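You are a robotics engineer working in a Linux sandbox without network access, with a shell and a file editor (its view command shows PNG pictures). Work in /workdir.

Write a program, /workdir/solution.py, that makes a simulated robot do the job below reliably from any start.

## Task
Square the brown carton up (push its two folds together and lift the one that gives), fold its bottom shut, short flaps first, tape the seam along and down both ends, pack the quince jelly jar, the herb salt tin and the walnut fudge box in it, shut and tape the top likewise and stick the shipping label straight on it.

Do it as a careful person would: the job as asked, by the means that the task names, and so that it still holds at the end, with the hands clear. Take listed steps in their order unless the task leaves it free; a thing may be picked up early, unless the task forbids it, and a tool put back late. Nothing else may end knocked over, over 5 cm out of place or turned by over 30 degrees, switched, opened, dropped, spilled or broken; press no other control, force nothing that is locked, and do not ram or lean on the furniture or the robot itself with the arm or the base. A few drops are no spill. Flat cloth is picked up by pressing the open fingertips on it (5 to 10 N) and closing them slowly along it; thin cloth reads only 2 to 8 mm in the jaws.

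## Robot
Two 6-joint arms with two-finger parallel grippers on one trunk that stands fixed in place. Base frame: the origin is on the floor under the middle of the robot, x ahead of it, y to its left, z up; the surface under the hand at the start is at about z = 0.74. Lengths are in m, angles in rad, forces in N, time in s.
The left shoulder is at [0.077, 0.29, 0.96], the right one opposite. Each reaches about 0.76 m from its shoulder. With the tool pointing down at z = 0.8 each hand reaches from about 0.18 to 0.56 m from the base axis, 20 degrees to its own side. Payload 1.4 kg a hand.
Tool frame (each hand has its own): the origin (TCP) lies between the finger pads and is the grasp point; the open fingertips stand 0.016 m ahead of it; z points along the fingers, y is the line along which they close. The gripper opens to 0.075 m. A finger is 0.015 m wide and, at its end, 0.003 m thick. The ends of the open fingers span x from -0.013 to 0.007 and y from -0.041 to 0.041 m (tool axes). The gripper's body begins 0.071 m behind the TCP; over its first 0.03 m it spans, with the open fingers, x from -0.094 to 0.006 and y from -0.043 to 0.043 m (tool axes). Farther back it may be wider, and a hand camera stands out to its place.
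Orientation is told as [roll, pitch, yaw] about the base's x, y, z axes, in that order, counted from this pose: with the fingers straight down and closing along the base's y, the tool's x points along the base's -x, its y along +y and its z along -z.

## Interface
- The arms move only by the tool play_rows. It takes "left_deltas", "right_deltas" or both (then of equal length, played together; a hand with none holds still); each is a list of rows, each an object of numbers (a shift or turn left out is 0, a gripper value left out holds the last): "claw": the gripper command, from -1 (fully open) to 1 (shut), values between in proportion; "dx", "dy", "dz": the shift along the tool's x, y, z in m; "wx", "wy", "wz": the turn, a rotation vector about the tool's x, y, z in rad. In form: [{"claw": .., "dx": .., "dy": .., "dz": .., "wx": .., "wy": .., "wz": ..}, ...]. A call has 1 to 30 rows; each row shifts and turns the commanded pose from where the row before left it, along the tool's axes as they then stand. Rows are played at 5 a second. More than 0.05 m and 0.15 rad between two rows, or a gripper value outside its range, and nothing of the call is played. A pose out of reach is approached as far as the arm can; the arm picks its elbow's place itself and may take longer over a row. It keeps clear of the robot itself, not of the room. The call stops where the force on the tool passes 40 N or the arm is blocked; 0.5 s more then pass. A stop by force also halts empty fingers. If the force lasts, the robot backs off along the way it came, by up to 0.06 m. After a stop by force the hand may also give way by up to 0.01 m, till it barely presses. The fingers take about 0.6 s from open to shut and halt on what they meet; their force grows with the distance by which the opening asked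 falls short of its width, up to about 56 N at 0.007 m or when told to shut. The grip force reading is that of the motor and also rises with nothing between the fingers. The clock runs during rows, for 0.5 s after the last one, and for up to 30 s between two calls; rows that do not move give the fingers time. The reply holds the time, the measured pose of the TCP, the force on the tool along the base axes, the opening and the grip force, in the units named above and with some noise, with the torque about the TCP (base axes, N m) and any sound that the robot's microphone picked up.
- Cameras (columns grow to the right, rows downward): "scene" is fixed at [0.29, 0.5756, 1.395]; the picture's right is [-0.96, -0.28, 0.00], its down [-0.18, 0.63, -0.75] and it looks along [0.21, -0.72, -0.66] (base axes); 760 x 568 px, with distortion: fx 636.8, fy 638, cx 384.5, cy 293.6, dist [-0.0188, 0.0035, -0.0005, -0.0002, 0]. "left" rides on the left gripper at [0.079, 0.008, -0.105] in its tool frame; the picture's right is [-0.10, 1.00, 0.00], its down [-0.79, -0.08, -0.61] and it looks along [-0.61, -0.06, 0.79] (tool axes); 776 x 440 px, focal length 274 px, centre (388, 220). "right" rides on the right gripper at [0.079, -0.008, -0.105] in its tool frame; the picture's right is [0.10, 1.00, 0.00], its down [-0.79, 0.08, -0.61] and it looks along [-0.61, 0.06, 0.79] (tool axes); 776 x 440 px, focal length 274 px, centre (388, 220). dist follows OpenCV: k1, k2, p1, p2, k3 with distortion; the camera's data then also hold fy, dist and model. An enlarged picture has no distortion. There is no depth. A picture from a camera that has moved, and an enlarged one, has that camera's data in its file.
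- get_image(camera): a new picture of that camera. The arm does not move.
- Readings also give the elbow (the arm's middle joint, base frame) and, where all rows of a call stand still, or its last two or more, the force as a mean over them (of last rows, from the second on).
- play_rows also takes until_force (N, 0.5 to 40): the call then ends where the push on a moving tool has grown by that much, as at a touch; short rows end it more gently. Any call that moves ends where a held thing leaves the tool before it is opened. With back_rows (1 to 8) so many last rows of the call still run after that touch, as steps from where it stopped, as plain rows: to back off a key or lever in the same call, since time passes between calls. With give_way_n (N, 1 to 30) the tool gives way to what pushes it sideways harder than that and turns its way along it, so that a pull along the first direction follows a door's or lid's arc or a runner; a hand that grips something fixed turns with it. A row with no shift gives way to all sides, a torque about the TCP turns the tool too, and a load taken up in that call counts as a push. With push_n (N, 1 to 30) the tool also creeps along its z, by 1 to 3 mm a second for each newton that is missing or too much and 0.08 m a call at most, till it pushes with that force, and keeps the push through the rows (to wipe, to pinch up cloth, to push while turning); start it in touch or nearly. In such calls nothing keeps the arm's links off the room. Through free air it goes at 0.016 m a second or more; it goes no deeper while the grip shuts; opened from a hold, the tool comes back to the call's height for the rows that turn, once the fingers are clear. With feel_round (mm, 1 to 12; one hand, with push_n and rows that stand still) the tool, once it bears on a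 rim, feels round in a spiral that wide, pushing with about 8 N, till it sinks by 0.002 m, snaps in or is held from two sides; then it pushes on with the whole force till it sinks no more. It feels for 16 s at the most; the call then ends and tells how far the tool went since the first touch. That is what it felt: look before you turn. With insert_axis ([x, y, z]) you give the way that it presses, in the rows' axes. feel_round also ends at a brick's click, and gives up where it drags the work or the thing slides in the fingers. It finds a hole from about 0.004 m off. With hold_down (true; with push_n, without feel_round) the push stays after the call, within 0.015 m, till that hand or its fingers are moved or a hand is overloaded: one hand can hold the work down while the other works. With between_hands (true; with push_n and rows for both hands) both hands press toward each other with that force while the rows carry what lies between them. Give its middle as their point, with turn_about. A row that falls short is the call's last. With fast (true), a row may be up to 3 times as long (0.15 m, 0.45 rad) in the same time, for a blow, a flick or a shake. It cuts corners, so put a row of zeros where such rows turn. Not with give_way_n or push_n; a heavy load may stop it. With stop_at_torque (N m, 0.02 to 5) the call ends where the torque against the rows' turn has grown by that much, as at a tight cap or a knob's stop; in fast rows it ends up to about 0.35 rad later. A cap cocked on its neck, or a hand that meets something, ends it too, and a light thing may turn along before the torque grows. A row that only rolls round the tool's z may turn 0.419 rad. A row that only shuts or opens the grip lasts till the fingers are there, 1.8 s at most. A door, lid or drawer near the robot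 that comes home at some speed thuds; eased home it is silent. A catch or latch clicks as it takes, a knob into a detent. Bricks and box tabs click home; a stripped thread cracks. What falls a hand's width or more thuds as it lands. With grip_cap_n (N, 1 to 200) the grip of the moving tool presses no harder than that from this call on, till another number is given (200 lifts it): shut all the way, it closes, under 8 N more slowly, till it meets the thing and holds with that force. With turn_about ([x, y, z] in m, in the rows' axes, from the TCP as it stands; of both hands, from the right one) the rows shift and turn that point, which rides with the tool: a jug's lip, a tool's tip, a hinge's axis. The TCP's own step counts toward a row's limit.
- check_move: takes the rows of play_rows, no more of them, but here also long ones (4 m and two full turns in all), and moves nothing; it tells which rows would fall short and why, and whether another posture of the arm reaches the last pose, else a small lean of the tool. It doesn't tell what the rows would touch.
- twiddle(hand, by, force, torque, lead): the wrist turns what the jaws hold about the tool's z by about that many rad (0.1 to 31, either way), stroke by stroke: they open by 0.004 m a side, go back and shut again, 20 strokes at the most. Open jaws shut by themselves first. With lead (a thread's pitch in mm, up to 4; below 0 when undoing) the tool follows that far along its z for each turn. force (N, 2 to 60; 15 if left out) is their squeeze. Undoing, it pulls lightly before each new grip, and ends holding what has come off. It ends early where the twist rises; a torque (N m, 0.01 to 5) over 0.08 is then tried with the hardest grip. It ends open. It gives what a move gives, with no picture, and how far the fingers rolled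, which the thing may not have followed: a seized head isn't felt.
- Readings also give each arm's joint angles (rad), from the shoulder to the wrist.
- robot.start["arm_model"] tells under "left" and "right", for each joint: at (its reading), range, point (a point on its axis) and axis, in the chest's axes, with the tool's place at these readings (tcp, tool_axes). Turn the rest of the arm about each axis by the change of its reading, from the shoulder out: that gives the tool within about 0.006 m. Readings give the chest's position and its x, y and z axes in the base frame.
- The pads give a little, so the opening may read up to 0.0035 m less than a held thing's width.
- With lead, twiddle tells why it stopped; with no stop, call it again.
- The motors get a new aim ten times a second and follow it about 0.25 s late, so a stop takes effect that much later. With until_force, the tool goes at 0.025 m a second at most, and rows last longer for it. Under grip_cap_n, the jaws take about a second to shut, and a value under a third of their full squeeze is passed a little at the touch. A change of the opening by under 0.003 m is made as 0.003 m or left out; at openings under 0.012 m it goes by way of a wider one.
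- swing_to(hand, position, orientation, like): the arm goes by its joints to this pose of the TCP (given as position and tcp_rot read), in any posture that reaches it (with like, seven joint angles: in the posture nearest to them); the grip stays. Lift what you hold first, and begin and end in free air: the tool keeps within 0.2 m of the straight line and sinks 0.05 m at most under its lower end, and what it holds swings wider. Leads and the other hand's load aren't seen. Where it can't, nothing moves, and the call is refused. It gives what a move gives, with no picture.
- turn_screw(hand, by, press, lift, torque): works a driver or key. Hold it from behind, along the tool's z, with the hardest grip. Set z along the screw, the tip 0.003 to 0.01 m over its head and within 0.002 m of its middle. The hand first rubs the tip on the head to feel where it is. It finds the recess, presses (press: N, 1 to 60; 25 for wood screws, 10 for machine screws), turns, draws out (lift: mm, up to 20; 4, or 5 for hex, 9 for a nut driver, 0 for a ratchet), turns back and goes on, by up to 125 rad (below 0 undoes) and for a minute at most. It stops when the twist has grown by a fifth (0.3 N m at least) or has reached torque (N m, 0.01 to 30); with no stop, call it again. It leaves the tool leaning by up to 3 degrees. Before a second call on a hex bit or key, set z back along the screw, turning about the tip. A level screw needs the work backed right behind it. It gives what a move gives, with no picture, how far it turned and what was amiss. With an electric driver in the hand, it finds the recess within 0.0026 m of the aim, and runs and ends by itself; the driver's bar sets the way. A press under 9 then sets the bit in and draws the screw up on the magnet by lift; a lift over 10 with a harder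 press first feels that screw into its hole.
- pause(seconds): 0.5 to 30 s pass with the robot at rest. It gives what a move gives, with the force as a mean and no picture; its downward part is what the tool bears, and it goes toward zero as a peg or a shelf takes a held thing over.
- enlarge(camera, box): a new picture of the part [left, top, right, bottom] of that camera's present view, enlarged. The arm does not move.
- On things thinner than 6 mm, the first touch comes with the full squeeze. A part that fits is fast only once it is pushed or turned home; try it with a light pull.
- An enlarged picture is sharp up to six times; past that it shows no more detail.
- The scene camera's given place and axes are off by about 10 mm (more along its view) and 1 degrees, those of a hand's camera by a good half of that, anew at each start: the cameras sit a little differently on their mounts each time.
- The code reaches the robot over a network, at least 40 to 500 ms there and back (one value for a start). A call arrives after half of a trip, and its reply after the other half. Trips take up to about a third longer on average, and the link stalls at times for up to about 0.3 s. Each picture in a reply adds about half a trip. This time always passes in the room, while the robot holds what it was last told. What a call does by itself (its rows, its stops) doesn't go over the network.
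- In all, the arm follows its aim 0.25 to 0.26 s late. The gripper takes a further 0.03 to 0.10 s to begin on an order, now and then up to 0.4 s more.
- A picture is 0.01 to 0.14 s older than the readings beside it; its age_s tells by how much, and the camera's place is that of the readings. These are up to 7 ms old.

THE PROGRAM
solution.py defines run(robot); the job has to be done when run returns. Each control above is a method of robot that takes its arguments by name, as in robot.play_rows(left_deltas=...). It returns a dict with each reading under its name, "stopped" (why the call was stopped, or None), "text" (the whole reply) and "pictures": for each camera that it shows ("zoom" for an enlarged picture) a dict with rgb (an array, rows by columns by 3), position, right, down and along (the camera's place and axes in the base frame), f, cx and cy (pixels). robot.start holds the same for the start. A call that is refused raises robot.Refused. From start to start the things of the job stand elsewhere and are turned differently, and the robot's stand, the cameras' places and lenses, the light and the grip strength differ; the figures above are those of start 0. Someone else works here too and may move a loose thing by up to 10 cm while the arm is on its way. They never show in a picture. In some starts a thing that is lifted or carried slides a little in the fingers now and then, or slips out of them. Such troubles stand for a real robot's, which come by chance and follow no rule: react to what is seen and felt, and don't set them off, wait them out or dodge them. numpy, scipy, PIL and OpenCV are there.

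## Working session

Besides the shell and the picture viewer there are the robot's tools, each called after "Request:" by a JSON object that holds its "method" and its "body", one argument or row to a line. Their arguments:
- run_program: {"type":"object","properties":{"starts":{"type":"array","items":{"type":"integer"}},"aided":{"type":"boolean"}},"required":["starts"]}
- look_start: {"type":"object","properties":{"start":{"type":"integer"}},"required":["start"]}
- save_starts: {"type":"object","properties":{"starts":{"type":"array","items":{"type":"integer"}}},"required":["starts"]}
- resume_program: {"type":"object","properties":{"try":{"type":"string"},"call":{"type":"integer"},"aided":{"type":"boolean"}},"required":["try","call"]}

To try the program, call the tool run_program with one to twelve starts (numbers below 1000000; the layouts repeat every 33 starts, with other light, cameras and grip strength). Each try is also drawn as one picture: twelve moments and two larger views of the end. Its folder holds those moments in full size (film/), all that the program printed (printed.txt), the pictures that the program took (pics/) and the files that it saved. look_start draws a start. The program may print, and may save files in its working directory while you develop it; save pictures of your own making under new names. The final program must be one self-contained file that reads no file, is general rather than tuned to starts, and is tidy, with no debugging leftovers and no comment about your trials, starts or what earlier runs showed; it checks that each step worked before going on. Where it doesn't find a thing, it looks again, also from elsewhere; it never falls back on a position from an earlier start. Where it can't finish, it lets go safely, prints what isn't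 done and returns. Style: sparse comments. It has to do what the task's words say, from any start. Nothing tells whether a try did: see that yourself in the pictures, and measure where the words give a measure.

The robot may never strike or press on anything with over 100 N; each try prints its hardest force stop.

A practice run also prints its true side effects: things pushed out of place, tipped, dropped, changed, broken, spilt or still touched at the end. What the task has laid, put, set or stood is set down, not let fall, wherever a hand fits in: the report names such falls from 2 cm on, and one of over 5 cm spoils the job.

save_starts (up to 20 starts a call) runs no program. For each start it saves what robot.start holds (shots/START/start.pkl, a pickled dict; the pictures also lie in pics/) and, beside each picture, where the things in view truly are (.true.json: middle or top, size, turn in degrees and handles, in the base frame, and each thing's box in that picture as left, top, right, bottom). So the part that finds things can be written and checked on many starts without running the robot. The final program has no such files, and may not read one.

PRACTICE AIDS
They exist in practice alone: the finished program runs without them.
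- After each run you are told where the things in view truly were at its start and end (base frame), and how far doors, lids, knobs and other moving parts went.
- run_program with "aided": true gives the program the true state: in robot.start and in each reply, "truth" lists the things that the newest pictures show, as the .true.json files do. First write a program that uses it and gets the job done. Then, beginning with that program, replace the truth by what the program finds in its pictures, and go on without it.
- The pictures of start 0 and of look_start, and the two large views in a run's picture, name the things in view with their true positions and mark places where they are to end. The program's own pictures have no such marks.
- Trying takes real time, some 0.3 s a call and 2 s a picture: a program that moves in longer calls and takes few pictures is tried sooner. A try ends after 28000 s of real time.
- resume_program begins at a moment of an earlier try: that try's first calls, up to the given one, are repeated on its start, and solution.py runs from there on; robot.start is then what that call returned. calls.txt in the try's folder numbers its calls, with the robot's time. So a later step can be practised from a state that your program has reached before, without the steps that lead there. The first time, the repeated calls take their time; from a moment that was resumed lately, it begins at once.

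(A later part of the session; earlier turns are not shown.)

Request:
{"method": "run_program", "body": {
  "starts": [100,101,102,103,104,105,106,107,108,109,110,111],
  "aided": false
}}

```text
start 100: the program ran to its end; ended at 1199 s after 638 calls; force stops 0; side effects: none; picture: runs/088_start100/film.png
truly, at the start (base frame, m): brown carton middle [0.445, -0.071, 0.742], turned -110.0 degrees; quince jelly jar middle [0.416, 0.13, 0.777], turned -100.0 degrees; brown carton inside top [0.401, -0.055, 0.816], turned -110.0 degrees; herb salt tin middle [0.387, 0.23, 0.77], turned -81.0 degrees; walnut fudge box middle [0.278, 0.198, 0.758], turned 121.0 degrees; shipping label middle [0.533, 0.115, 0.815], turned -71.0 degrees; brown carton back bottom flap middle [0.311, -0.176, 0.751], turned to 0.0 degrees (shut 90.0, open 0.0); brown carton front bottom flap middle [0.361, -0.04, 0.742], turned to 0.0 degrees (shut 90.0, open 0.0); brown carton left bottom flap middle [0.376, -0.011, 0.748], turned to 0.0 degrees (shut 90.0, open 0.0); brown carton right bottom flap middle [0.304, -0.208, 0.744], turned to -0.0 degrees (shut 90.0, open 0.0); label stand middle [0.561, 0.125, 0.777], turned -71.0 degrees; brown carton back wall middle [0.396, -0.207, 0.751], turned to 178.0 degrees (shut 90.0, open 0.0); brown carton left wall middle [0.457, -0.04, 0.748], turned to 2.0 degrees (shut 90.0, open 0.0); brown carton right wall middle [0.384, -0.238, 0.744], turned to 2.0 degrees (shut 90.0, open 0.0); brown carton back top flap middle [0.48, -0.238, 0.751], turned to 0.0 degrees (shut 90.0, open 0.0); brown carton front top flap middle [0.53, -0.102, 0.742], turned to 0.0 degrees (shut 90.0, open 0.0)
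truly, at the end (base frame, m): brown carton middle [0.429, -0.255, 0.795], turned 133.0 degrees; shipping label middle [0.511, -0.18, 0.85], turned -140.0 degrees; brown carton front top flap middle [0.456, -0.23, 0.848], turned to 90.2 degrees (shut 90.0, open 0.0); brown carton right top flap middle [0.436, -0.151, 0.844], turned to 90.0 degrees (shut 90.0, open 0.0); brown carton right wall middle [0.41, -0.124, 0.795], turned to 88.4 degrees (shut 90.0, open 0.0); brown carton back top flap middle [0.509, -0.176, 0.848], turned to 90.3 degrees (shut 90.0, open 0.0); brown carton left top flap middle [0.529, -0.255, 0.844], turned to 90.0 degrees (shut 90.0, open 0.0); red tape gun middle [0.394, -0.399, 0.769], turned -9.0 degrees; brown carton front bottom flap middle [0.456, -0.23, 0.742], turned to 90.0 degrees (shut 90.0, open 0.0); brown carton back wall middle [0.536, -0.151, 0.795], turned to 91.6 degrees (shut 90.0, open 0.0); brown carton left wall middle [0.555, -0.281, 0.795], turned to 88.4 degrees (shut 90.0, open 0.0)
truly, parts that move: brown carton back bottom flap turns from 90 (shut) to 0 (open) degrees: 0 at the start, -16.9 to 90.3 on the way, 90 at the end; brown carton front bottom flap turns from 90 (shut) to 0 (open) degrees: 0 at the start, -16.8 to 90.3 on the way, 90 at the end; brown carton left bottom flap turns from 90 (shut) to 0 (open) degrees: 0 at the start, 0 to 145.5 on the way, 89.7 at the end; brown carton right bottom flap turns from 90 (shut) to 0 (open) degrees: -0 at the start, -0 to 146.3 on the way, 89.7 at the end; brown carton back wall turns from 90 (shut) to 0 (open) degrees: 178 at the start, 45 to 178 on the way, 91.6 at the end; brown carton left wall turns from 90 (shut) to 0 (open) degrees: 2 at the start,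 2 to 135 on the way, 88.4 at the end; brown carton right wall turns from 90 (shut) to 0 (open) degrees: 2 at the start, 2 to 135 on the way, 88.4 at the end; brown carton back top flap turns from 90 (shut) to 0 (open) degrees: 0 at the start, 0 to 90.3 on the way, 90.3 at the end
The carton is packed, taped and labelled.

start 101: the program ran to its end; ended at 1188 s after 695 calls; force stops 0; side effects: none; picture: runs/088_start101/film.png
truly, at the start (base frame, m): brown carton middle [0.441, -0.183, 0.742], turned -95.0 degrees; quince jelly jar middle [0.452, 0.032, 0.777], turned -88.0 degrees; brown carton inside top [0.394, -0.178, 0.816], turned -95.0 degrees; herb salt tin middle [0.469, 0.134, 0.77], turned -97.0 degrees; walnut fudge box middle [0.365, 0.072, 0.758], turned -101.0 degrees; shipping label middle [0.55, 0.042, 0.815], turned -82.0 degrees; brown carton left bottom flap middle [0.358, -0.142, 0.748], turned to 0.0 degrees (shut 90.0, open 0.0); brown carton front bottom flap middle [0.351, -0.174, 0.742], turned to 0.0 degrees (shut 90.0, open 0.0); brown carton back bottom flap middle [0.337, -0.319, 0.751], turned to 0.0 degrees (shut 90.0, open 0.0); brown carton left wall middle [0.444, -0.15, 0.748], turned to 2.0 degrees (shut 90.0, open 0.0); brown carton back wall middle [0.427, -0.327, 0.751], turned to 178.0 degrees (shut 90.0, open 0.0); brown carton left top flap middle [0.529, -0.158, 0.748], turned to 0.0 degrees (shut 90.0, open 0.0); brown carton front top flap middle [0.53, -0.191, 0.742], turned to 0.0 degrees (shut 90.0, open 0.0); brown carton back top flap middle [0.517, -0.335, 0.751], turned to 0.0 degrees (shut 90.0, open 0.0)
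truly, at the end (base frame, m): brown carton middle [0.435, -0.257, 0.795], turned 133.0 degrees; shipping label middle [0.511, -0.186, 0.85], turned -137.0 degrees; brown carton front top flap middle [0.462, -0.232, 0.848], turned to 90.2 degrees (shut 90.0, open 0.0); brown carton right top flap middle [0.441, -0.153, 0.844], turned to 90.0 degrees (shut 90.0, open 0.0); brown carton right wall middle [0.415, -0.126, 0.795], turned to 87.6 degrees (shut 90.0, open 0.0); brown carton back top flap middle [0.513, -0.177, 0.848], turned to 90.3 degrees (shut 90.0, open 0.0); brown carton left top flap middle [0.534, -0.257, 0.844], turned to 90.0 degrees (shut 90.0, open 0.0); brown carton back wall middle [0.54, -0.152, 0.795], turned to 92.4 degrees (shut 90.0, open 0.0); brown carton left wall middle [0.561, -0.283, 0.795], turned to 87.6 degrees (shut 90.0, open 0.0)
truly, parts that move: brown carton left bottom flap turns from 90 (shut) to 0 (open) degrees: 0 at the start, 0 to 144.8 on the way, 89.7 at the end; brown carton front bottom flap turns from 90 (shut) to 0 (open) degrees: 0 at the start, -16.1 to 90.3 on the way, 90 at the end; brown carton back bottom flap turns from 90 (shut) to 0 (open) degrees: 0 at the start, -16.7 to 90.4 on the way, 90 at the end; brown carton left wall turns from 90 (shut) to 0 (open) degrees: 2 at the start, 2 to 135 on the way, 87.6 at the end; brown carton back wall turns from 90 (shut) to 0 (open) degrees: 178 at the start, 45 to 178 on the way, 92.4 at the end; brown carton left top flap turns from 90 (shut) to 0 (open) degrees: 0 at the start, -1.4 to 151.2 on the way, 90 at the end; brown carton front top flap turns from 90 (shut) to 0 (open) degrees: 0 at the start, -0.7 to 90.3 on the way, 90.2 at the end; brown carton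 back top flap turns from 90 (shut) to 0 (open) degrees: 0 at the start, -1.3 to 90.3 on the way, 90.3 at the end
Starting afresh, since the tape does not run all the way.
The carton is packed, taped and labelled.

start 102: the program ran to its end; ended at 1103 s after 688 calls; force stops 0; side effects: none; picture: runs/088_start102/film.png
truly, at the start (base frame, m): brown carton middle [0.445, -0.167, 0.742], turned -90.0 degrees; quince jelly jar middle [0.446, 0.01, 0.777], turned -90.0 degrees; brown carton inside top [0.398, -0.167, 0.816], turned -90.0 degrees; herb salt tin middle [0.446, 0.11, 0.77], turned -90.0 degrees; walnut fudge box middle [0.317, 0.093, 0.758], turned 64.0 degrees; shipping label middle [0.559, 0.05, 0.815], turned -90.0 degrees; brown carton left bottom flap middle [0.359, -0.135, 0.748], turned to 0.0 degrees (shut 90.0, open 0.0); brown carton front bottom flap middle [0.355, -0.167, 0.742], turned to 0.0 degrees (shut 90.0, open 0.0); brown carton back bottom flap middle [0.355, -0.312, 0.751], turned to 0.0 degrees (shut 90.0, open 0.0); brown carton left wall middle [0.445, -0.135, 0.748], turned to 2.0 degrees (shut 90.0, open 0.0); brown carton right bottom flap middle [0.359, -0.345, 0.744], turned to -0.0 degrees (shut 90.0, open 0.0); brown carton back wall middle [0.445, -0.312, 0.751], turned to 178.0 degrees (shut 90.0, open 0.0); brown carton right wall middle [0.445, -0.345, 0.744], turned to 2.0 degrees (shut 90.0, open 0.0); brown carton left top flap middle [0.532, -0.135, 0.748], turned to 0.0 degrees (shut 90.0, open 0.0); brown carton front top flap middle [0.536, -0.167, 0.742], turned to 0.0 degrees (shut 90.0, open 0.0); brown carton back top flap middle [0.535, -0.312, 0.751], turned to 0.0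 degrees (shut 90.0, open 0.0)
truly, at the end (base frame, m): brown carton middle [0.43, -0.253, 0.795], turned 131.0 degrees; shipping label middle [0.51, -0.181, 0.85], turned -139.0 degrees; brown carton front top flap middle [0.457, -0.229, 0.848], turned to 90.2 degrees (shut 90.0, open 0.0); brown carton right top flap middle [0.438, -0.149, 0.844], turned to 90.0 degrees (shut 90.0, open 0.0); brown carton right wall middle [0.413, -0.122, 0.795], turned to 87.9 degrees (shut 90.0, open 0.0); brown carton back top flap middle [0.51, -0.175, 0.848], turned to 90.3 degrees (shut 90.0, open 0.0); brown carton left top flap middle [0.529, -0.255, 0.844], turned to 90.0 degrees (shut 90.0, open 0.0); brown carton front bottom flap middle [0.457, -0.229, 0.742], turned to 90.0 degrees (shut 90.0, open 0.0); brown carton left wall middle [0.554, -0.282, 0.795], turned to 87.9 degrees (shut 90.0, open 0.0); brown carton back wall middle [0.538, -0.151, 0.795], turned to 92.1 degrees (shut 90.0, open 0.0)
truly, parts that move: brown carton left bottom flap turns from 90 (shut) to 0 (open) degrees: 0 at the start, 0 to 143.5 on the way, 89.7 at the end; brown carton front bottom flap turns from 90 (shut) to 0 (open) degrees: 0 at the start, -17.8 to 90.3 on the way, 90 at the end; brown carton back bottom flap turns from 90 (shut) to 0 (open) degrees: 0 at the start, -16.3 to 90.3 on the way, 90 at the end; brown carton left wall turns from 90 (shut) to 0 (open) degrees: 2 at the start, 2 to 135 on the way, 87.9 at the end; brown carton right bottom flap turns from 90 (shut) to 0 (open) degrees: -0 at the start, -0 to 147 on the way, 89.7 at the end; brown carton back wall turns from 90 (shut) to 0 (open) degrees: 178 at the start, 45 to 178 on the way, 92.1 at the end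; brown carton right wall turns from 90 (shut) to 0 (open) degrees: 2 at the start, 2 to 135 on the way, 87.9 at the end; brown carton left top flap turns from 90 (shut) to 0 (open) degrees: 0 at the start, -1.5 to 149.1 on the way, 90 at the end
Starting afresh, since the tape does not run all the way.
The carton is packed, taped and labelled.

start 103: the program ran to its end; ended at 1086 s after 638 calls; force stops 0; side effects: none; picture: runs/088_start103/film.png
truly, at the start (base frame, m): brown carton middle [0.491, -0.227, 0.742], turned -78.0 degrees; quince jelly jar middle [0.43, -0.026, 0.777], turned -83.0 degrees; brown carton inside top [0.445, -0.237, 0.816], turned -78.0 degrees; herb salt tin middle [0.452, 0.089, 0.77], turned -75.0 degrees; walnut fudge box middle [0.325, -0.05, 0.758], turned 148.0 degrees; shipping label middle [0.554, -0.035, 0.815], turned -88.0 degrees; brown carton front bottom flap middle [0.403, -0.246, 0.742], turned to 0.0 degrees (shut 90.0, open 0.0); brown carton left bottom flap middle [0.4, -0.213, 0.748], turned to 0.0 degrees (shut 90.0, open 0.0); brown carton back bottom flap middle [0.433, -0.387, 0.751], turned to 0.0 degrees (shut 90.0, open 0.0); brown carton right bottom flap middle [0.444, -0.418, 0.744], turned to -0.0 degrees (shut 90.0, open 0.0); brown carton left wall middle [0.484, -0.195, 0.748], turned to 2.0 degrees (shut 90.0, open 0.0); brown carton back wall middle [0.521, -0.369, 0.751], turned to 178.0 degrees (shut 90.0, open 0.0); label stand middle [0.584, -0.034, 0.777], turned -88.0 degrees; brown carton left top flap middle [0.569, -0.177, 0.748], turned to 0.0 degrees (shut 90.0, open 0.0); red tape gun middle [0.452, -0.558, 0.769], turned -2.0 degrees; brown carton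 front top flap middle [0.579, -0.208, 0.742], turned to 0.0 degrees (shut 90.0, open 0.0)
truly, at the end (base frame, m): brown carton middle [0.436, -0.253, 0.795], turned 132.0 degrees; shipping label middle [0.517, -0.182, 0.85], turned -140.0 degrees; brown carton front top flap middle [0.463, -0.228, 0.848], turned to 90.2 degrees (shut 90.0, open 0.0); brown carton right top flap middle [0.443, -0.148, 0.844], turned to 89.9 degrees (shut 90.0, open 0.0); brown carton right wall middle [0.417, -0.122, 0.795], turned to 87.7 degrees (shut 90.0, open 0.0); brown carton back top flap middle [0.515, -0.173, 0.848], turned to 90.1 degrees (shut 90.0, open 0.0); brown carton left top flap middle [0.535, -0.253, 0.844], turned to 89.9 degrees (shut 90.0, open 0.0); brown carton front bottom flap middle [0.463, -0.228, 0.742], turned to 90.0 degrees (shut 90.0, open 0.0); brown carton back wall middle [0.542, -0.148, 0.795], turned to 92.3 degrees (shut 90.0, open 0.0); brown carton left wall middle [0.561, -0.279, 0.795], turned to 87.7 degrees (shut 90.0, open 0.0)
truly, parts that move: brown carton front bottom flap turns from 90 (shut) to 0 (open) degrees: 0 at the start, -15.3 to 90.3 on the way, 90 at the end; brown carton left bottom flap turns from 90 (shut) to 0 (open) degrees: 0 at the start, 0 to 141.5 on the way, 89.7 at the end; brown carton back bottom flap turns from 90 (shut) to 0 (open) degrees: 0 at the start, -18.6 to 90.4 on the way, 90 at the end; brown carton right bottom flap turns from 90 (shut) to 0 (open) degrees: -0 at the start, -0 to 146.6 on the way, 89.7 at the end; brown carton left wall turns from 90 (shut) to 0 (open) degrees: 2 at the start, 2 to 135 on the way, 87.7 at the end; brown carton back wall turns from 90 (shut) to 0 (open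) degrees: 178 at the start, 45 to 178 on the way, 92.3 at the end; brown carton left top flap turns from 90 (shut) to 0 (open) degrees: 0 at the start, -1.5 to 146.7 on the way, 89.9 at the end; brown carton front top flap turns from 90 (shut) to 0 (open) degrees: 0 at the start, -1 to 90.4 on the way, 90.2 at the end
The carton is packed, taped and labelled.

start 104: the program ran to its end; ended at 1166 s after 663 calls; force stops 0; side effects: none; picture: runs/088_start104/film.png
truly, at the start (base frame, m): brown carton middle [0.521, -0.193, 0.742], turned -63.0 degrees; quince jelly jar middle [0.48, 0.084, 0.777], turned -100.0 degrees; brown carton inside top [0.479, -0.214, 0.816], turned -63.0 degrees; herb salt tin middle [0.509, 0.181, 0.77], turned -92.0 degrees; walnut fudge box middle [0.391, 0.123, 0.758], turned -75.0 degrees; shipping label middle [0.624, 0.106, 0.815], turned -102.0 degrees; brown carton left bottom flap middle [0.429, -0.202, 0.748], turned to 0.0 degrees (shut 90.0, open 0.0); brown carton front bottom flap middle [0.441, -0.233, 0.742], turned to 0.0 degrees (shut 90.0, open 0.0); brown carton left wall middle [0.506, -0.164, 0.748], turned to 2.0 degrees (shut 90.0, open 0.0); brown carton back bottom flap middle [0.506, -0.363, 0.751], turned to 0.0 degrees (shut 90.0, open 0.0); brown carton right bottom flap middle [0.524, -0.39, 0.744], turned to -0.0 degrees (shut 90.0, open 0.0); brown carton left top flap middle [0.583, -0.125, 0.748], turned to 0.0 degrees (shut 90.0, open 0.0); brown carton back wall middle [0.586, -0.322, 0.751], turned to 178.0 degrees (shut 90.0, open 0.0); brown carton front top flap middle [0.601, -0.152, 0.742], turned to 0.0 degrees (shut 90.0, open 0.0); brown carton back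 top flap middle [0.667, -0.282, 0.751], turned to 0.0 degrees (shut 90.0, open 0.0); brown carton right top flap middle [0.678, -0.312, 0.744], turned to -0.0 degrees (shut 90.0, open 0.0)
truly, at the end (base frame, m): brown carton middle [0.426, -0.251, 0.795], turned 130.0 degrees; shipping label middle [0.508, -0.177, 0.85], turned -141.0 degrees; brown carton front top flap middle [0.454, -0.227, 0.848], turned to 90.2 degrees (shut 90.0, open 0.0); brown carton right top flap middle [0.436, -0.146, 0.844], turned to 90.0 degrees (shut 90.0, open 0.0); brown carton right wall middle [0.411, -0.119, 0.795], turned to 87.4 degrees (shut 90.0, open 0.0); brown carton back top flap middle [0.507, -0.174, 0.848], turned to 90.3 degrees (shut 90.0, open 0.0); brown carton left top flap middle [0.524, -0.255, 0.844], turned to 90.0 degrees (shut 90.0, open 0.0); brown carton front bottom flap middle [0.454, -0.227, 0.742], turned to 90.0 degrees (shut 90.0, open 0.0); brown carton left wall middle [0.55, -0.282, 0.795], turned to 87.4 degrees (shut 90.0, open 0.0); brown carton back wall middle [0.535, -0.15, 0.795], turned to 92.6 degrees (shut 90.0, open 0.0)
truly, parts that move: brown carton left bottom flap turns from 90 (shut) to 0 (open) degrees: 0 at the start, -2.3 to 144 on the way, 89.7 at the end; brown carton front bottom flap turns from 90 (shut) to 0 (open) degrees: 0 at the start, -16.9 to 90.3 on the way, 90 at the end; brown carton left wall turns from 90 (shut) to 0 (open) degrees: 2 at the start, 2 to 135 on the way, 87.4 at the end; brown carton back bottom flap turns from 90 (shut) to 0 (open) degrees: 0 at the start, -16.5 to 90.3 on the way, 90 at the end; brown carton right bottom flap turns from 90 (shut) to 0 (open) degrees: -0 at the start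, -0 to 147.1 on the way, 89.7 at the end; brown carton left top flap turns from 90 (shut) to 0 (open) degrees: 0 at the start, -1.5 to 150.5 on the way, 90 at the end; brown carton back wall turns from 90 (shut) to 0 (open) degrees: 178 at the start, 45 to 178 on the way, 92.6 at the end; brown carton front top flap turns from 90 (shut) to 0 (open) degrees: 0 at the start, -2.9 to 90.4 on the way, 90.2 at the end
The carton is packed, taped and labelled.

start 105: the program ran to its end; ended at 995 s after 594 calls; force stops 0; side effects: none; picture: runs/088_start105/film.png
truly, at the start (base frame, m): brown carton middle [0.504, -0.037, 0.742], turned -117.0 degrees; quince jelly jar middle [0.498, 0.165, 0.777], turned -102.0 degrees; brown carton inside top [0.462, -0.016, 0.816], turned -117.0 degrees; herb salt tin middle [0.504, 0.246, 0.77], turned -82.0 degrees; walnut fudge box middle [0.386, 0.179, 0.758], turned -61.0 degrees; shipping label middle [0.625, 0.173, 0.815], turned -104.0 degrees; brown carton back bottom flap middle [0.357, -0.125, 0.751], turned to 0.0 degrees (shut 90.0, open 0.0); brown carton right bottom flap middle [0.346, -0.156, 0.744], turned to -0.0 degrees (shut 90.0, open 0.0); brown carton front bottom flap middle [0.424, 0.004, 0.742], turned to 0.0 degrees (shut 90.0, open 0.0); brown carton back wall middle [0.438, -0.166, 0.751], turned to 178.0 degrees (shut 90.0, open 0.0); brown carton left bottom flap middle [0.442, 0.031, 0.748], turned to 0.0 degrees (shut 90.0, open 0.0); brown carton left wall middle [0.519, -0.008, 0.748], turned to 2.0 degrees (shut 90.0, open 0.0); brown carton back top flap middle [0.518, -0.207, 0.751], turned to 0.0 degrees (shut 90.0, open 0.0); brown carton front top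 flap middle [0.584, -0.078, 0.742], turned to 0.0 degrees (shut 90.0, open 0.0); brown carton left top flap middle [0.595, -0.048, 0.748], turned to 0.0 degrees (shut 90.0, open 0.0)
truly, at the end (base frame, m): brown carton middle [0.439, -0.234, 0.795], turned 138.0 degrees; shipping label middle [0.509, -0.15, 0.85], turned -133.0 degrees; brown carton front top flap middle [0.464, -0.206, 0.848], turned to 90.2 degrees (shut 90.0, open 0.0); brown carton right top flap middle [0.436, -0.131, 0.844], turned to 90.0 degrees (shut 90.0, open 0.0); brown carton right wall middle [0.408, -0.106, 0.795], turned to 89.1 degrees (shut 90.0, open 0.0); brown carton back top flap middle [0.512, -0.149, 0.848], turned to 90.3 degrees (shut 90.0, open 0.0); brown carton left top flap middle [0.539, -0.225, 0.844], turned to 90.0 degrees (shut 90.0, open 0.0); brown carton back wall middle [0.536, -0.122, 0.795], turned to 90.9 degrees (shut 90.0, open 0.0); brown carton left wall middle [0.567, -0.249, 0.795], turned to 89.1 degrees (shut 90.0, open 0.0)
truly, parts that move: brown carton back bottom flap turns from 90 (shut) to 0 (open) degrees: 0 at the start, -17.3 to 90.3 on the way, 90 at the end; brown carton right bottom flap turns from 90 (shut) to 0 (open) degrees: -0 at the start, -0 to 146.8 on the way, 89.7 at the end; brown carton front bottom flap turns from 90 (shut) to 0 (open) degrees: 0 at the start, -16.7 to 90.3 on the way, 90 at the end; brown carton back wall turns from 90 (shut) to 0 (open) degrees: 178 at the start, 45 to 178 on the way, 90.9 at the end; brown carton left bottom flap turns from 90 (shut) to 0 (open) degrees: 0 at the start, 0 to 140.5 on the way, 89.7 at the end; brown carton left wall turns from 90 (shut) to 0 (open) degrees: 2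 at the start, 2 to 135 on the way, 89.1 at the end; brown carton back top flap turns from 90 (shut) to 0 (open) degrees: 0 at the start, -0.1 to 90.3 on the way, 90.3 at the end; brown carton front top flap turns from 90 (shut) to 0 (open) degrees: 0 at the start, -0.6 to 90.3 on the way, 90.2 at the end
The carton is packed, taped and labelled.

start 106: the program ran to its end; ended at 1012 s after 641 calls; force stops 0; side effects: none; picture: runs/088_start106/film.png
truly, at the start (base frame, m): brown carton middle [0.436, -0.164, 0.742], turned -112.0 degrees; quince jelly jar middle [0.376, 0.045, 0.777], turned -97.0 degrees; brown carton inside top [0.392, -0.147, 0.816], turned -112.0 degrees; herb salt tin middle [0.426, 0.15, 0.77], turned -55.0 degrees; walnut fudge box middle [0.309, 0.15, 0.758], turned 83.0 degrees; shipping label middle [0.548, 0.061, 0.815], turned -106.0 degrees; brown carton front bottom flap middle [0.353, -0.131, 0.742], turned to 0.0 degrees (shut 90.0, open 0.0); brown carton left bottom flap middle [0.368, -0.102, 0.748], turned to 0.0 degrees (shut 90.0, open 0.0); brown carton back bottom flap middle [0.299, -0.265, 0.751], turned to 0.0 degrees (shut 90.0, open 0.0); brown carton right bottom flap middle [0.29, -0.297, 0.744], turned to -0.0 degrees (shut 90.0, open 0.0); brown carton left wall middle [0.448, -0.134, 0.748], turned to 2.0 degrees (shut 90.0, open 0.0); brown carton back wall middle [0.382, -0.299, 0.751], turned to 178.0 degrees (shut 90.0, open 0.0); brown carton right wall middle [0.37, -0.329, 0.744], turned to 2.0 degrees (shut 90.0, open 0.0); brown carton left top flap middle [0.528, -0.166, 0.748], turned to 0.0 degrees (shut 90.0, open 0.0); brown carton front top flap middle [0.52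, -0.198, 0.742], turned to 0.0 degrees (shut 90.0, open 0.0); brown carton back top flap middle [0.466, -0.332, 0.751], turned to 0.0 degrees (shut 90.0, open 0.0)
truly, at the end (base frame, m): brown carton middle [0.428, -0.25, 0.795], turned 131.0 degrees; shipping label middle [0.51, -0.176, 0.85], turned -138.0 degrees; brown carton front top flap middle [0.456, -0.225, 0.848], turned to 90.2 degrees (shut 90.0, open 0.0); brown carton right top flap middle [0.438, -0.147, 0.844], turned to 90.0 degrees (shut 90.0, open 0.0); brown carton right wall middle [0.413, -0.119, 0.795], turned to 88.8 degrees (shut 90.0, open 0.0); brown carton back top flap middle [0.511, -0.174, 0.848], turned to 90.3 degrees (shut 90.0, open 0.0); brown carton left top flap middle [0.529, -0.253, 0.844], turned to 90.0 degrees (shut 90.0, open 0.0); brown carton front bottom flap middle [0.456, -0.225, 0.742], turned to 90.0 degrees (shut 90.0, open 0.0); brown carton left wall middle [0.553, -0.28, 0.795], turned to 88.8 degrees (shut 90.0, open 0.0); brown carton back wall middle [0.538, -0.15, 0.795], turned to 91.2 degrees (shut 90.0, open 0.0)
truly, parts that move: brown carton front bottom flap turns from 90 (shut) to 0 (open) degrees: 0 at the start, -16.1 to 90.3 on the way, 90 at the end; brown carton left bottom flap turns from 90 (shut) to 0 (open) degrees: 0 at the start, 0 to 142.4 on the way, 89.7 at the end; brown carton back bottom flap turns from 90 (shut) to 0 (open) degrees: 0 at the start, -19.6 to 90.4 on the way, 90 at the end; brown carton right bottom flap turns from 90 (shut) to 0 (open) degrees: -0 at the start, -0 to 139.4 on the way, 89.7 at the end; brown carton left wall turns from 90 (shut) to 0 (open) degrees: 2 at the start, 2 to 135 on the way, 88.8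 at the end; brown carton back wall turns from 90 (shut) to 0 (open) degrees: 178 at the start, 45 to 178 on the way, 91.2 at the end; brown carton right wall turns from 90 (shut) to 0 (open) degrees: 2 at the start, 2 to 135 on the way, 88.8 at the end; brown carton left top flap turns from 90 (shut) to 0 (open) degrees: 0 at the start, -1 to 144.1 on the way, 90 at the end
Starting afresh, since the arm was stopped (stopped in row 4 (left hand): the held thing left the tool; the commanded pose is now the measured one).
The carton is packed, taped and labelled.

start 107: the program ran to its end; ended at 1158 s after 694 calls; force stops 0; side effects: none; picture: runs/088_start107/film.png
truly, at the start (base frame, m): quince jelly jar middle [0.434, 0.18, 0.777], turned -99.0 degrees; brown carton inside top [0.429, 0.019, 0.816], turned -108.0 degrees; herb salt tin middle [0.456, 0.279, 0.77], turned -94.0 degrees; walnut fudge box middle [0.327, 0.229, 0.758], turned -44.0 degrees; shipping label middle [0.598, 0.188, 0.815], turned -73.0 degrees; brown carton back bottom flap middle [0.344, -0.106, 0.751], turned to 0.0 degrees (shut 90.0, open 0.0); brown carton right bottom flap middle [0.338, -0.138, 0.744], turned to -0.0 degrees (shut 90.0, open 0.0); brown carton front bottom flap middle [0.388, 0.032, 0.742], turned to 0.0 degrees (shut 90.0, open 0.0); brown carton left bottom flap middle [0.402, 0.062, 0.748], turned to 0.0 degrees (shut 90.0, open 0.0); brown carton back wall middle [0.43, -0.133, 0.751], turned to 178.0 degrees (shut 90.0, open 0.0); brown carton right wall middle [0.42, -0.164, 0.744], turned to 2.0 degrees (shut 90.0, open 0.0); brown carton left wall middle [0.484, 0.036, 0.748], turned to 2.0 degrees (shut 90.0, open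 0.0); brown carton back top flap middle [0.516, -0.16, 0.751], turned to 0.0 degrees (shut 90.0, open 0.0); brown carton right top flap middle [0.503, -0.19, 0.744], turned to -0.0 degrees (shut 90.0, open 0.0); label stand middle [0.626, 0.197, 0.777], turned -73.0 degrees; brown carton front top flap middle [0.56, -0.022, 0.742], turned to 0.0 degrees (shut 90.0, open 0.0)
truly, at the end (base frame, m): brown carton middle [0.44, -0.251, 0.795], turned 134.0 degrees; shipping label middle [0.469, -0.221, 0.85], turned -130.0 degrees; brown carton front top flap middle [0.466, -0.225, 0.848], turned to 90.3 degrees (shut 90.0, open 0.0); brown carton right top flap middle [0.443, -0.146, 0.844], turned to 90.0 degrees (shut 90.0, open 0.0); brown carton right wall middle [0.417, -0.121, 0.795], turned to 88.1 degrees (shut 90.0, open 0.0); brown carton back top flap middle [0.516, -0.17, 0.848], turned to 90.2 degrees (shut 90.0, open 0.0); brown carton left top flap middle [0.539, -0.248, 0.844], turned to 90.0 degrees (shut 90.0, open 0.0); brown carton front bottom flap middle [0.466, -0.225, 0.742], turned to 90.0 degrees (shut 90.0, open 0.0); brown carton back wall middle [0.543, -0.144, 0.795], turned to 91.9 degrees (shut 90.0, open 0.0); brown carton left wall middle [0.566, -0.274, 0.795], turned to 88.1 degrees (shut 90.0, open 0.0)
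truly, parts that move: brown carton back bottom flap turns from 90 (shut) to 0 (open) degrees: 0 at the start, -19.2 to 90.4 on the way, 90 at the end; brown carton right bottom flap turns from 90 (shut) to 0 (open) degrees: -0 at the start, -0.1 to 147 on the way, 89.7 at the end; brown carton front bottom flap turns from 90 (shut) to 0 (open) degrees: 0 at the start, -15.1 to 90.3 on the way, 90 at the end; brown carton left bottom flap turns from 90 (shut) to 0 (open) degrees: 0 at the start, 0 to 141.4 on the way, 89.7 at the end; brown carton back wall turns from 90 (shut) to 0 (open) degrees: 178 at the start, 45 to 178 on the way, 91.9 at the end; brown carton right wall turns from 90 (shut) to 0 (open) degrees: 2 at the start, 2 to 135 on the way, 88.1 at the end; brown carton left wall turns from 90 (shut) to 0 (open) degrees: 2 at the start, 2 to 135 on the way, 88.1 at the end; brown carton back top flap turns from 90 (shut) to 0 (open) degrees: 0 at the start, -0.9 to 90.3 on the way, 90.2 at the end
The carton is packed, taped and labelled.

start 108: the program ran to its end; ended at 1104 s after 646 calls; force stops 0; side effects: none; picture: runs/088_start108/film.png
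truly, at the start (base frame, m): brown carton middle [0.469, -0.104, 0.742], turned -73.0 degrees; quince jelly jar middle [0.448, 0.169, 0.777], turned -86.0 degrees; brown carton inside top [0.424, -0.118, 0.816], turned -73.0 degrees; herb salt tin middle [0.439, 0.277, 0.77], turned -107.0 degrees; walnut fudge box middle [0.339, 0.168, 0.758], turned 47.0 degrees; shipping label middle [0.557, 0.213, 0.815], turned -127.0 degrees; brown carton left bottom flap middle [0.377, -0.098, 0.748], turned to 0.0 degrees (shut 90.0, open 0.0); brown carton front bottom flap middle [0.383, -0.13, 0.742], turned to 0.0 degrees (shut 90.0, open 0.0); brown carton left wall middle [0.46, -0.073, 0.748], turned to 2.0 degrees (shut 90.0, open 0.0); brown carton back bottom flap middle [0.424, -0.269, 0.751], turned to 0.0 degrees (shut 90.0, open 0.0); label stand middle [0.581, 0.195, 0.777], turned -127.0 degrees; brown carton left top flap middle [0.543, -0.049, 0.748], turned to 0.0 degrees (shut 90.0, open 0.0); brown carton right bottom flap middle [0.437, -0.299, 0.744], turned to -0.0 degrees (shut 90.0, open 0.0); brown carton back wall middle [0.51, -0.243, 0.751], turned to 178.0 degrees (shut 90.0, open 0.0); brown carton front top flap middle [0.556, -0.079, 0.742], turned to 0.0 degrees (shut 90.0, open 0.0); brown carton right wall middle [0.52, -0.275, 0.744], turned to 2.0 degrees (shut 90.0, open 0.0)
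truly, at the end (base frame, m): brown carton middle [0.433, -0.251, 0.795], turned 130.0 degrees; shipping label middle [0.516, -0.179, 0.85], turned -138.0 degrees; brown carton front top flap middle [0.461, -0.227, 0.848], turned to 90.2 degrees (shut 90.0, open 0.0); brown carton right top flap middle [0.444, -0.148, 0.844], turned to 90.0 degrees (shut 90.0, open 0.0); brown carton right wall middle [0.419, -0.12, 0.795], turned to 88.9 degrees (shut 90.0, open 0.0); brown carton back top flap middle [0.516, -0.176, 0.848], turned to 90.3 degrees (shut 90.0, open 0.0); brown carton left top flap middle [0.534, -0.255, 0.844], turned to 90.0 degrees (shut 90.0, open 0.0); brown carton left wall middle [0.558, -0.283, 0.795], turned to 88.9 degrees (shut 90.0, open 0.0); brown carton back wall middle [0.544, -0.152, 0.795], turned to 91.1 degrees (shut 90.0, open 0.0); red tape gun middle [0.468, -0.438, 0.769], turned 22.0 degrees
truly, parts that move: brown carton left bottom flap turns from 90 (shut) to 0 (open) degrees: 0 at the start, 0 to 143.9 on the way, 89.7 at the end; brown carton front bottom flap turns from 90 (shut) to 0 (open) degrees: 0 at the start, -17.5 to 90.3 on the way, 90 at the end; brown carton left wall turns from 90 (shut) to 0 (open) degrees: 2 at the start, 2 to 135 on the way, 88.9 at the end; brown carton back bottom flap turns from 90 (shut) to 0 (open) degrees: 0 at the start, -18.2 to 90.4 on the way, 90 at the end; brown carton left top flap turns from 90 (shut) to 0 (open) degrees: 0 at the start, -1.1 to 145 on the way, 90 at the end; brown carton right bottom flap turns from 90 (shut) to 0 (open) degrees: -0 at the start, -0 to 145.9 on the way, 89.7 at the end; brown carton back wall turns from 90 (shut) to 0 (open) degrees: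 178 at the start, 45 to 178 on the way, 91.1 at the end; brown carton front top flap turns from 90 (shut) to 0 (open) degrees: 0 at the start, -0.4 to 90.3 on the way, 90.2 at the end
Starting afresh, since the left hand cannot reach.
The carton is packed, taped and labelled.

start 109: the program ran to its end; ended at 633 s after 401 calls; force stops 0; side effects: none; picture: runs/088_start109/film.png
truly, at the start (base frame, m): brown carton middle [0.39, -0.141, 0.742], turned -98.0 degrees; quince jelly jar middle [0.41, 0.042, 0.777], turned -102.0 degrees; brown carton inside top [0.343, -0.134, 0.816], turned -98.0 degrees; herb salt tin middle [0.431, 0.174, 0.77], turned -73.0 degrees; walnut fudge box middle [0.298, 0.104, 0.758], turned -179.0 degrees; shipping label middle [0.543, 0.11, 0.815], turned -110.0 degrees; brown carton back wall middle [0.37, -0.284, 0.751], turned to 178.0 degrees (shut 90.0, open 0.0); brown carton back bottom flap middle [0.281, -0.272, 0.751], turned to 0.0 degrees (shut 90.0, open 0.0); brown carton right wall middle [0.366, -0.317, 0.744], turned to 2.0 degrees (shut 90.0, open 0.0); brown carton right bottom flap middle [0.28, -0.305, 0.744], turned to -0.0 degrees (shut 90.0, open 0.0); brown carton back top flap middle [0.459, -0.297, 0.751], turned to 0.0 degrees (shut 90.0, open 0.0); brown carton left wall middle [0.394, -0.108, 0.748], turned to 2.0 degrees (shut 90.0, open 0.0); brown carton front bottom flap middle [0.301, -0.129, 0.742], turned to 0.0 degrees (shut 90.0, open 0.0); brown carton left bottom flap middle [0.309, -0.097, 0.748], turned to 0.0 degrees (shut 90.0, open 0.0); brown carton front top flap middle [0.479, -0.153, 0.742], turned to 0.0 degrees (shut 90.0, open 0.0); brown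 carton left top flap middle [0.48, -0.12, 0.748], turned to 0.0 degrees (shut 90.0, open 0.0)
truly, at the end (base frame, m): brown carton middle [0.493, -0.122, 0.866], turned 134.0 degrees; quince jelly jar middle [0.331, 0.208, 0.777], turned -82.0 degrees; brown carton inside top [0.439, -0.173, 0.914], turned 134.0 degrees; herb salt tin middle [0.431, 0.174, 0.77], turned -73.0 degrees; walnut fudge box middle [0.298, 0.104, 0.758], turned -179.0 degrees; shipping label middle [0.543, 0.11, 0.815], turned -110.0 degrees; brown carton back bottom flap middle [0.405, -0.202, 0.942], turned to 53.2 degrees (shut 90.0, open 0.0); brown carton right bottom flap middle [0.389, -0.122, 0.917], turned to 87.8 degrees (shut 90.0, open 0.0); brown carton back wall middle [0.384, -0.222, 0.866], turned to 91.1 degrees (shut 90.0, open 0.0); brown carton front bottom flap middle [0.472, -0.142, 0.942], turned to 52.9 degrees (shut 90.0, open 0.0); brown carton right wall middle [0.364, -0.095, 0.866], turned to 88.9 degrees (shut 90.0, open 0.0); brown carton left bottom flap middle [0.487, -0.222, 0.917], turned to 87.8 degrees (shut 90.0, open 0.0); brown carton back top flap middle [0.384, -0.222, 0.776], turned to 0.8 degrees (shut 90.0, open 0.0); brown carton left wall middle [0.512, -0.249, 0.866], turned to 88.9 degrees (shut 90.0, open 0.0); brown carton right top flap middle [0.365, -0.095, 0.78], turned to 0.5 degrees (shut 90.0, open 0.0); brown carton left top flap middle [0.512, -0.25, 0.78], turned to -0.9 degrees (shut 90.0, open 0.0)
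truly, parts that move: brown carton back wall turns from 90 (shut) to 0 (open) degrees: 178 at the start, 45 to 178 on the way, 91.1 at the end; brown carton back bottom flap turns from 90 (shut) to 0 (open) degrees: 0 at the start, -17.3 to 90.3 on the way, 53.2 at the end; brown carton right wall turns from 90 (shut) to 0 (open) degrees: 2 at the start, 2 to 135 on the way, 88.9 at the end; brown carton right bottom flap turns from 90 (shut) to 0 (open) degrees: -0 at the start, -0 to 147.1 on the way, 87.8 at the end; brown carton back top flap turns from 90 (shut) to 0 (open) degrees: 0 at the start, -1.1 to 1.3 on the way, 0.8 at the end; brown carton left wall turns from 90 (shut) to 0 (open) degrees: 2 at the start, 2 to 135 on the way, 88.9 at the end; brown carton front bottom flap turns from 90 (shut) to 0 (open) degrees: 0 at the start, -17 to 89.9 on the way, 52.9 at the end; brown carton left bottom flap turns from 90 (shut) to 0 (open) degrees: 0 at the start, 0 to 146.1 on the way, 87.8 at the end
Starting afresh, since the arm was stopped (stopped in row 10 (right hand): the held thing left the tool; the commanded pose is now the measured one).
Starting afresh, since the right hand finds no way to take the gun.
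Starting afresh, since the right hand finds no way to take the gun.
Starting afresh, since the right hand finds no way to take the gun.
Starting afresh, since the right hand finds no way to take the gun.
Starting afresh, since the right hand finds no way to take the gun.
Starting afresh, since the right hand finds no way to take the gun.
Starting afresh, since the right hand finds no way to take the gun.
Starting afresh, since the right hand finds no way to take the gun.
Starting afresh, since the right hand finds no way to take the gun.
Stopped, since the right hand finds no way to take the gun. Not done: tape the bottom, turn the carton over, pack the goods, fold the top shut, tape the top, stick the label on, put the tape gun back.

start 110: the program ran to its end; ended at 1473 s after 785 calls; force stops 0; side effects: none; picture: runs/088_start110/film.png
truly, at the start (base frame, m): brown carton middle [0.408, -0.154, 0.742], turned -63.0 degrees; quince jelly jar middle [0.406, 0.098, 0.777], turned -67.0 degrees; brown carton inside top [0.366, -0.175, 0.816], turned -63.0 degrees; herb salt tin middle [0.418, 0.211, 0.77], turned -56.0 degrees; walnut fudge box middle [0.269, 0.144, 0.758], turned -151.0 degrees; shipping label middle [0.539, 0.139, 0.815], turned -92.0 degrees; brown carton left bottom flap middle [0.316, -0.164, 0.748], turned to 0.0 degrees (shut 90.0, open 0.0); brown carton front bottom flap middle [0.327, -0.195, 0.742], turned to 0.0 degrees (shut 90.0, open 0.0); brown carton left wall middle [0.393, -0.125, 0.748], turned to 2.0 degrees (shut 90.0, open 0.0); brown carton back bottom flap middle [0.393, -0.324, 0.751], turned to 0.0 degrees (shut 90.0, open 0.0); brown carton back wall middle [0.473, -0.283, 0.751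], turned to 178.0 degrees (shut 90.0, open 0.0); brown carton left top flap middle [0.47, -0.086, 0.748], turned to 0.0 degrees (shut 90.0, open 0.0); brown carton front top flap middle [0.488, -0.113, 0.742], turned to 0.0 degrees (shut 90.0, open 0.0); brown carton back top flap middle [0.553, -0.243, 0.751], turned to 0.0 degrees (shut 90.0, open 0.0); red tape gun middle [0.445, -0.483, 0.769], turned -1.0 degrees
truly, at the end (base frame, m): brown carton middle [0.431, -0.251, 0.795], turned 131.0 degrees; walnut fudge box middle [0.512, -0.177, 0.765], turned -51.0 degrees; shipping label middle [0.515, -0.177, 0.85], turned -138.0 degrees; brown carton front top flap middle [0.459, -0.227, 0.848], turned to 90.2 degrees (shut 90.0, open 0.0); brown carton right top flap middle [0.44, -0.147, 0.844], turned to 90.0 degrees (shut 90.0, open 0.0); brown carton right wall middle [0.414, -0.12, 0.795], turned to 87.9 degrees (shut 90.0, open 0.0); brown carton back top flap middle [0.511, -0.174, 0.848], turned to 90.3 degrees (shut 90.0, open 0.0); brown carton left top flap middle [0.53, -0.253, 0.844], turned to 90.0 degrees (shut 90.0, open 0.0); brown carton right bottom flap middle [0.44, -0.147, 0.745], turned to 89.7 degrees (shut 90.0, open 0.0); brown carton left wall middle [0.556, -0.28, 0.795], turned to 87.9 degrees (shut 90.0, open 0.0); brown carton back wall middle [0.539, -0.149, 0.795], turned to 92.1 degrees (shut 90.0, open 0.0)
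truly, parts that move: brown carton left bottom flap turns from 90 (shut) to 0 (open) degrees: 0 at the start, -1.3 to 144.3 on the way, 89.7 at the end; brown carton front bottom flap turns from 90 (shut) to 0 (open) degrees: 0 at the start, -19.7 to 90.3 on the way, 90 at the end; brown carton left wall turns from 90 (shut) to 0 (open) degrees: 2 at the start, 2 to 135 on the way, 87.9 at the end; brown carton back bottom flap turns from 90 (shut) to 0 (open) degrees: 0 at the start, -15.2 to 90.3 on the way, 90 at the end; brown carton back wall turns from 90 (shut) to 0 (open) degrees: 178 at the start, 45 to 178 on the way, 92.1 at the end; brown carton left top flap turns from 90 (shut) to 0 (open) degrees: 0 at the start, -1.1 to 146 on the way, 90 at the end; brown carton front top flap turns from 90 (shut) to 0 (open) degrees: 0 at the start, -0.5 to 90.3 on the way, 90.2 at the end; brown carton back top flap turns from 90 (shut) to 0 (open) degrees: 0 at the start, -0.5 to 90.3 on the way, 90.3 at the end
The carton is packed, taped and labelled.

start 111: the program ran to its end; ended at 997 s after 593 calls; force stops 0; side effects: none; picture: runs/088_start111/film.png
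truly, at the start (base frame, m): brown carton middle [0.474, -0.157, 0.742], turned -88.0 degrees; quince jelly jar middle [0.44, 0.065, 0.777], turned -84.0 degrees; brown carton inside top [0.427, -0.159, 0.816], turned -88.0 degrees; herb salt tin middle [0.459, 0.162, 0.77], turned -97.0 degrees; walnut fudge box middle [0.342, 0.068, 0.758], turned -76.0 degrees; shipping label middle [0.566, 0.074, 0.815], turned -104.0 degrees; brown carton left bottom flap middle [0.387, -0.128, 0.748], turned to 0.0 degrees (shut 90.0, open 0.0); brown carton front bottom flap middle [0.384, -0.161, 0.742], turned to 0.0 degrees (shut 90.0, open 0.0); brown carton back bottom flap middle [0.39, -0.305, 0.751], turned to 0.0 degrees (shut 90.0, open 0.0); brown carton left wall middle [0.473, -0.124, 0.748], turned to 2.0 degrees (shut 90.0, open 0.0); brown carton back wall middle [0.48, -0.302, 0.751], turned to 178.0 degrees (shut 90.0, open 0.0); brown carton left top flap middle [0.559, -0.121, 0.748], turned to 0.0 degrees (shut 90.0, open 0.0); brown carton front top flap middle [0.564, -0.153, 0.742], turned to 0.0 degrees (shut 90.0, open 0.0); label stand middle [0.595, 0.066, 0.777], turned -104.0 degrees; brown carton back top flap middle [0.57, -0.298, 0.751], turned to 0.0 degrees (shut 90.0, open 0.0); red tape gun middle [0.432, -0.516, 0.769], turned 2.0 degrees
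truly, at the end (base frame, m): brown carton middle [0.433, -0.255, 0.795], turned 133.0 degrees; walnut fudge box middle [0.507, -0.179, 0.765], turned 132.0 degrees; shipping label middle [0.51, -0.179, 0.85], turned -140.0 degrees; brown carton front top flap middle [0.46, -0.23, 0.848], turned to 90.2 degrees (shut 90.0, open 0.0); brown carton right top flap middle [0.44, -0.152, 0.844], turned to 89.8 degrees (shut 90.0, open 0.0); brown carton right wall middle [0.414, -0.125, 0.795], turned to 88.6 degrees (shut 90.0, open 0.0); brown carton back top flap middle [0.513, -0.177, 0.848], turned to 89.9 degrees (shut 90.0, open 0.0); brown carton left top flap middle [0.533, -0.256, 0.844], turned to 89.9 degrees (shut 90.0, open 0.0); brown carton right bottom flap middle [0.44, -0.152, 0.745], turned to 89.7 degrees (shut 90.0, open 0.0); brown carton back wall middle [0.54, -0.152, 0.795], turned to 91.4 degrees (shut 90.0, open 0.0); brown carton left wall middle [0.559, -0.282, 0.795], turned to 88.6 degrees (shut 90.0, open 0.0); brown carton back bottom flap middle [0.513, -0.177, 0.742], turned to 90.0 degrees (shut 90.0, open 0.0)
truly, parts that move: brown carton left bottom flap turns from 90 (shut) to 0 (open) degrees: 0 at the start, 0 to 141 on the way, 89.7 at the end; brown carton front bottom flap turns from 90 (shut) to 0 (open) degrees: 0 at the start, -16.5 to 90.3 on the way, 90 at the end; brown carton back bottom flap turns from 90 (shut) to 0 (open) degrees: 0 at the start, -16.6 to 90.3 on the way, 90 at the end; brown carton left wall turns from 90 (shut) to 0 (open) degrees: 2 at the start, 2 to 135 on the way, 88.6 at the end; brown carton back wall turns from 90 (shut) to 0 (open) degrees: 178 at the start, 45 to 178 on the way, 91.4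 at the end; brown carton left top flap turns from 90 (shut) to 0 (open) degrees: 0 at the start, -0.9 to 144.4 on the way, 89.9 at the end; brown carton front top flap turns from 90 (shut) to 0 (open) degrees: 0 at the start, -2.1 to 90.3 on the way, 90.2 at the end; brown carton back top flap turns from 90 (shut) to 0 (open) degrees: 0 at the start, -0.1 to 89.9 on the way, 89.9 at the end
The carton is packed, taped and labelled.
```

```bash
cd /workdir; ls runs/088_start107 runs/088_start107/film; ls runs/088_start107/pics | tail -30; cat tmp/mont.py
```

```text
runs/088_start107:
calls.txt
film
film.png
pics
printed.txt
solution.py

runs/088_start107/film:
00_0s.png
01_41s.png
02_78s.png
03_138s.png
04_197s.png
05_280s.png
06_392s.png
07_544s.png
08_754s.png
09_883s.png
10_1034s.png
11_1158s.png
674_right.json
674_right.png
677_left.json
677_left.png
689_zoom.json
689_zoom.png
690_left.json
690_left.png
692_right.json
692_right.png
695_right.json
695_right.png
697_zoom.json
697_zoom.png
698_left.json
698_left.png
729_zoom.json
729_zoom.png
730_left.json
730_left.png
731_right.json
731_right.png
733_right.json
733_right.png
736_right.json
736_right.png
739_right.json
739_right.png
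749_right.json
749_right.png
import sys,cv2,numpy as np
def mont(files,cols,out,scale=1.0):
    ims=[cv2.imread(f) if isinstance(f,str) else f for f in files]
    ims=[cv2.resize(i,None,fx=scale,fy=scale,interpolation=cv2.INTER_AREA if scale<1 else cv2.INTER_CUBIC) for i in ims]
    h=max(i.shape[0] for i in ims); w=max(i.shape[1] for i in ims)
    rows=(len(ims)+cols-1)//cols
    M=np.zeros((rows*h,cols*w,3),np.uint8)
    for k,i in enumerate(ims):
        M[k//cols*h:k//cols*h+i.shape[0],k%cols*w:k%cols*w+i.shape[1]]=i
        if isinstance(files[k],str): cv2.putText(M,'/'.join(files[k].split('/')[-3:])[-30:],(k%cols*w+3,k//cols*h+12),0,0.4,(0,255,255),1)
    cv2.imwrite(out,M)
if __name__=='__main__':
    mont(sys.argv[4:],int(sys.argv[2]),sys.argv[1],float(sys.argv[3]))
```

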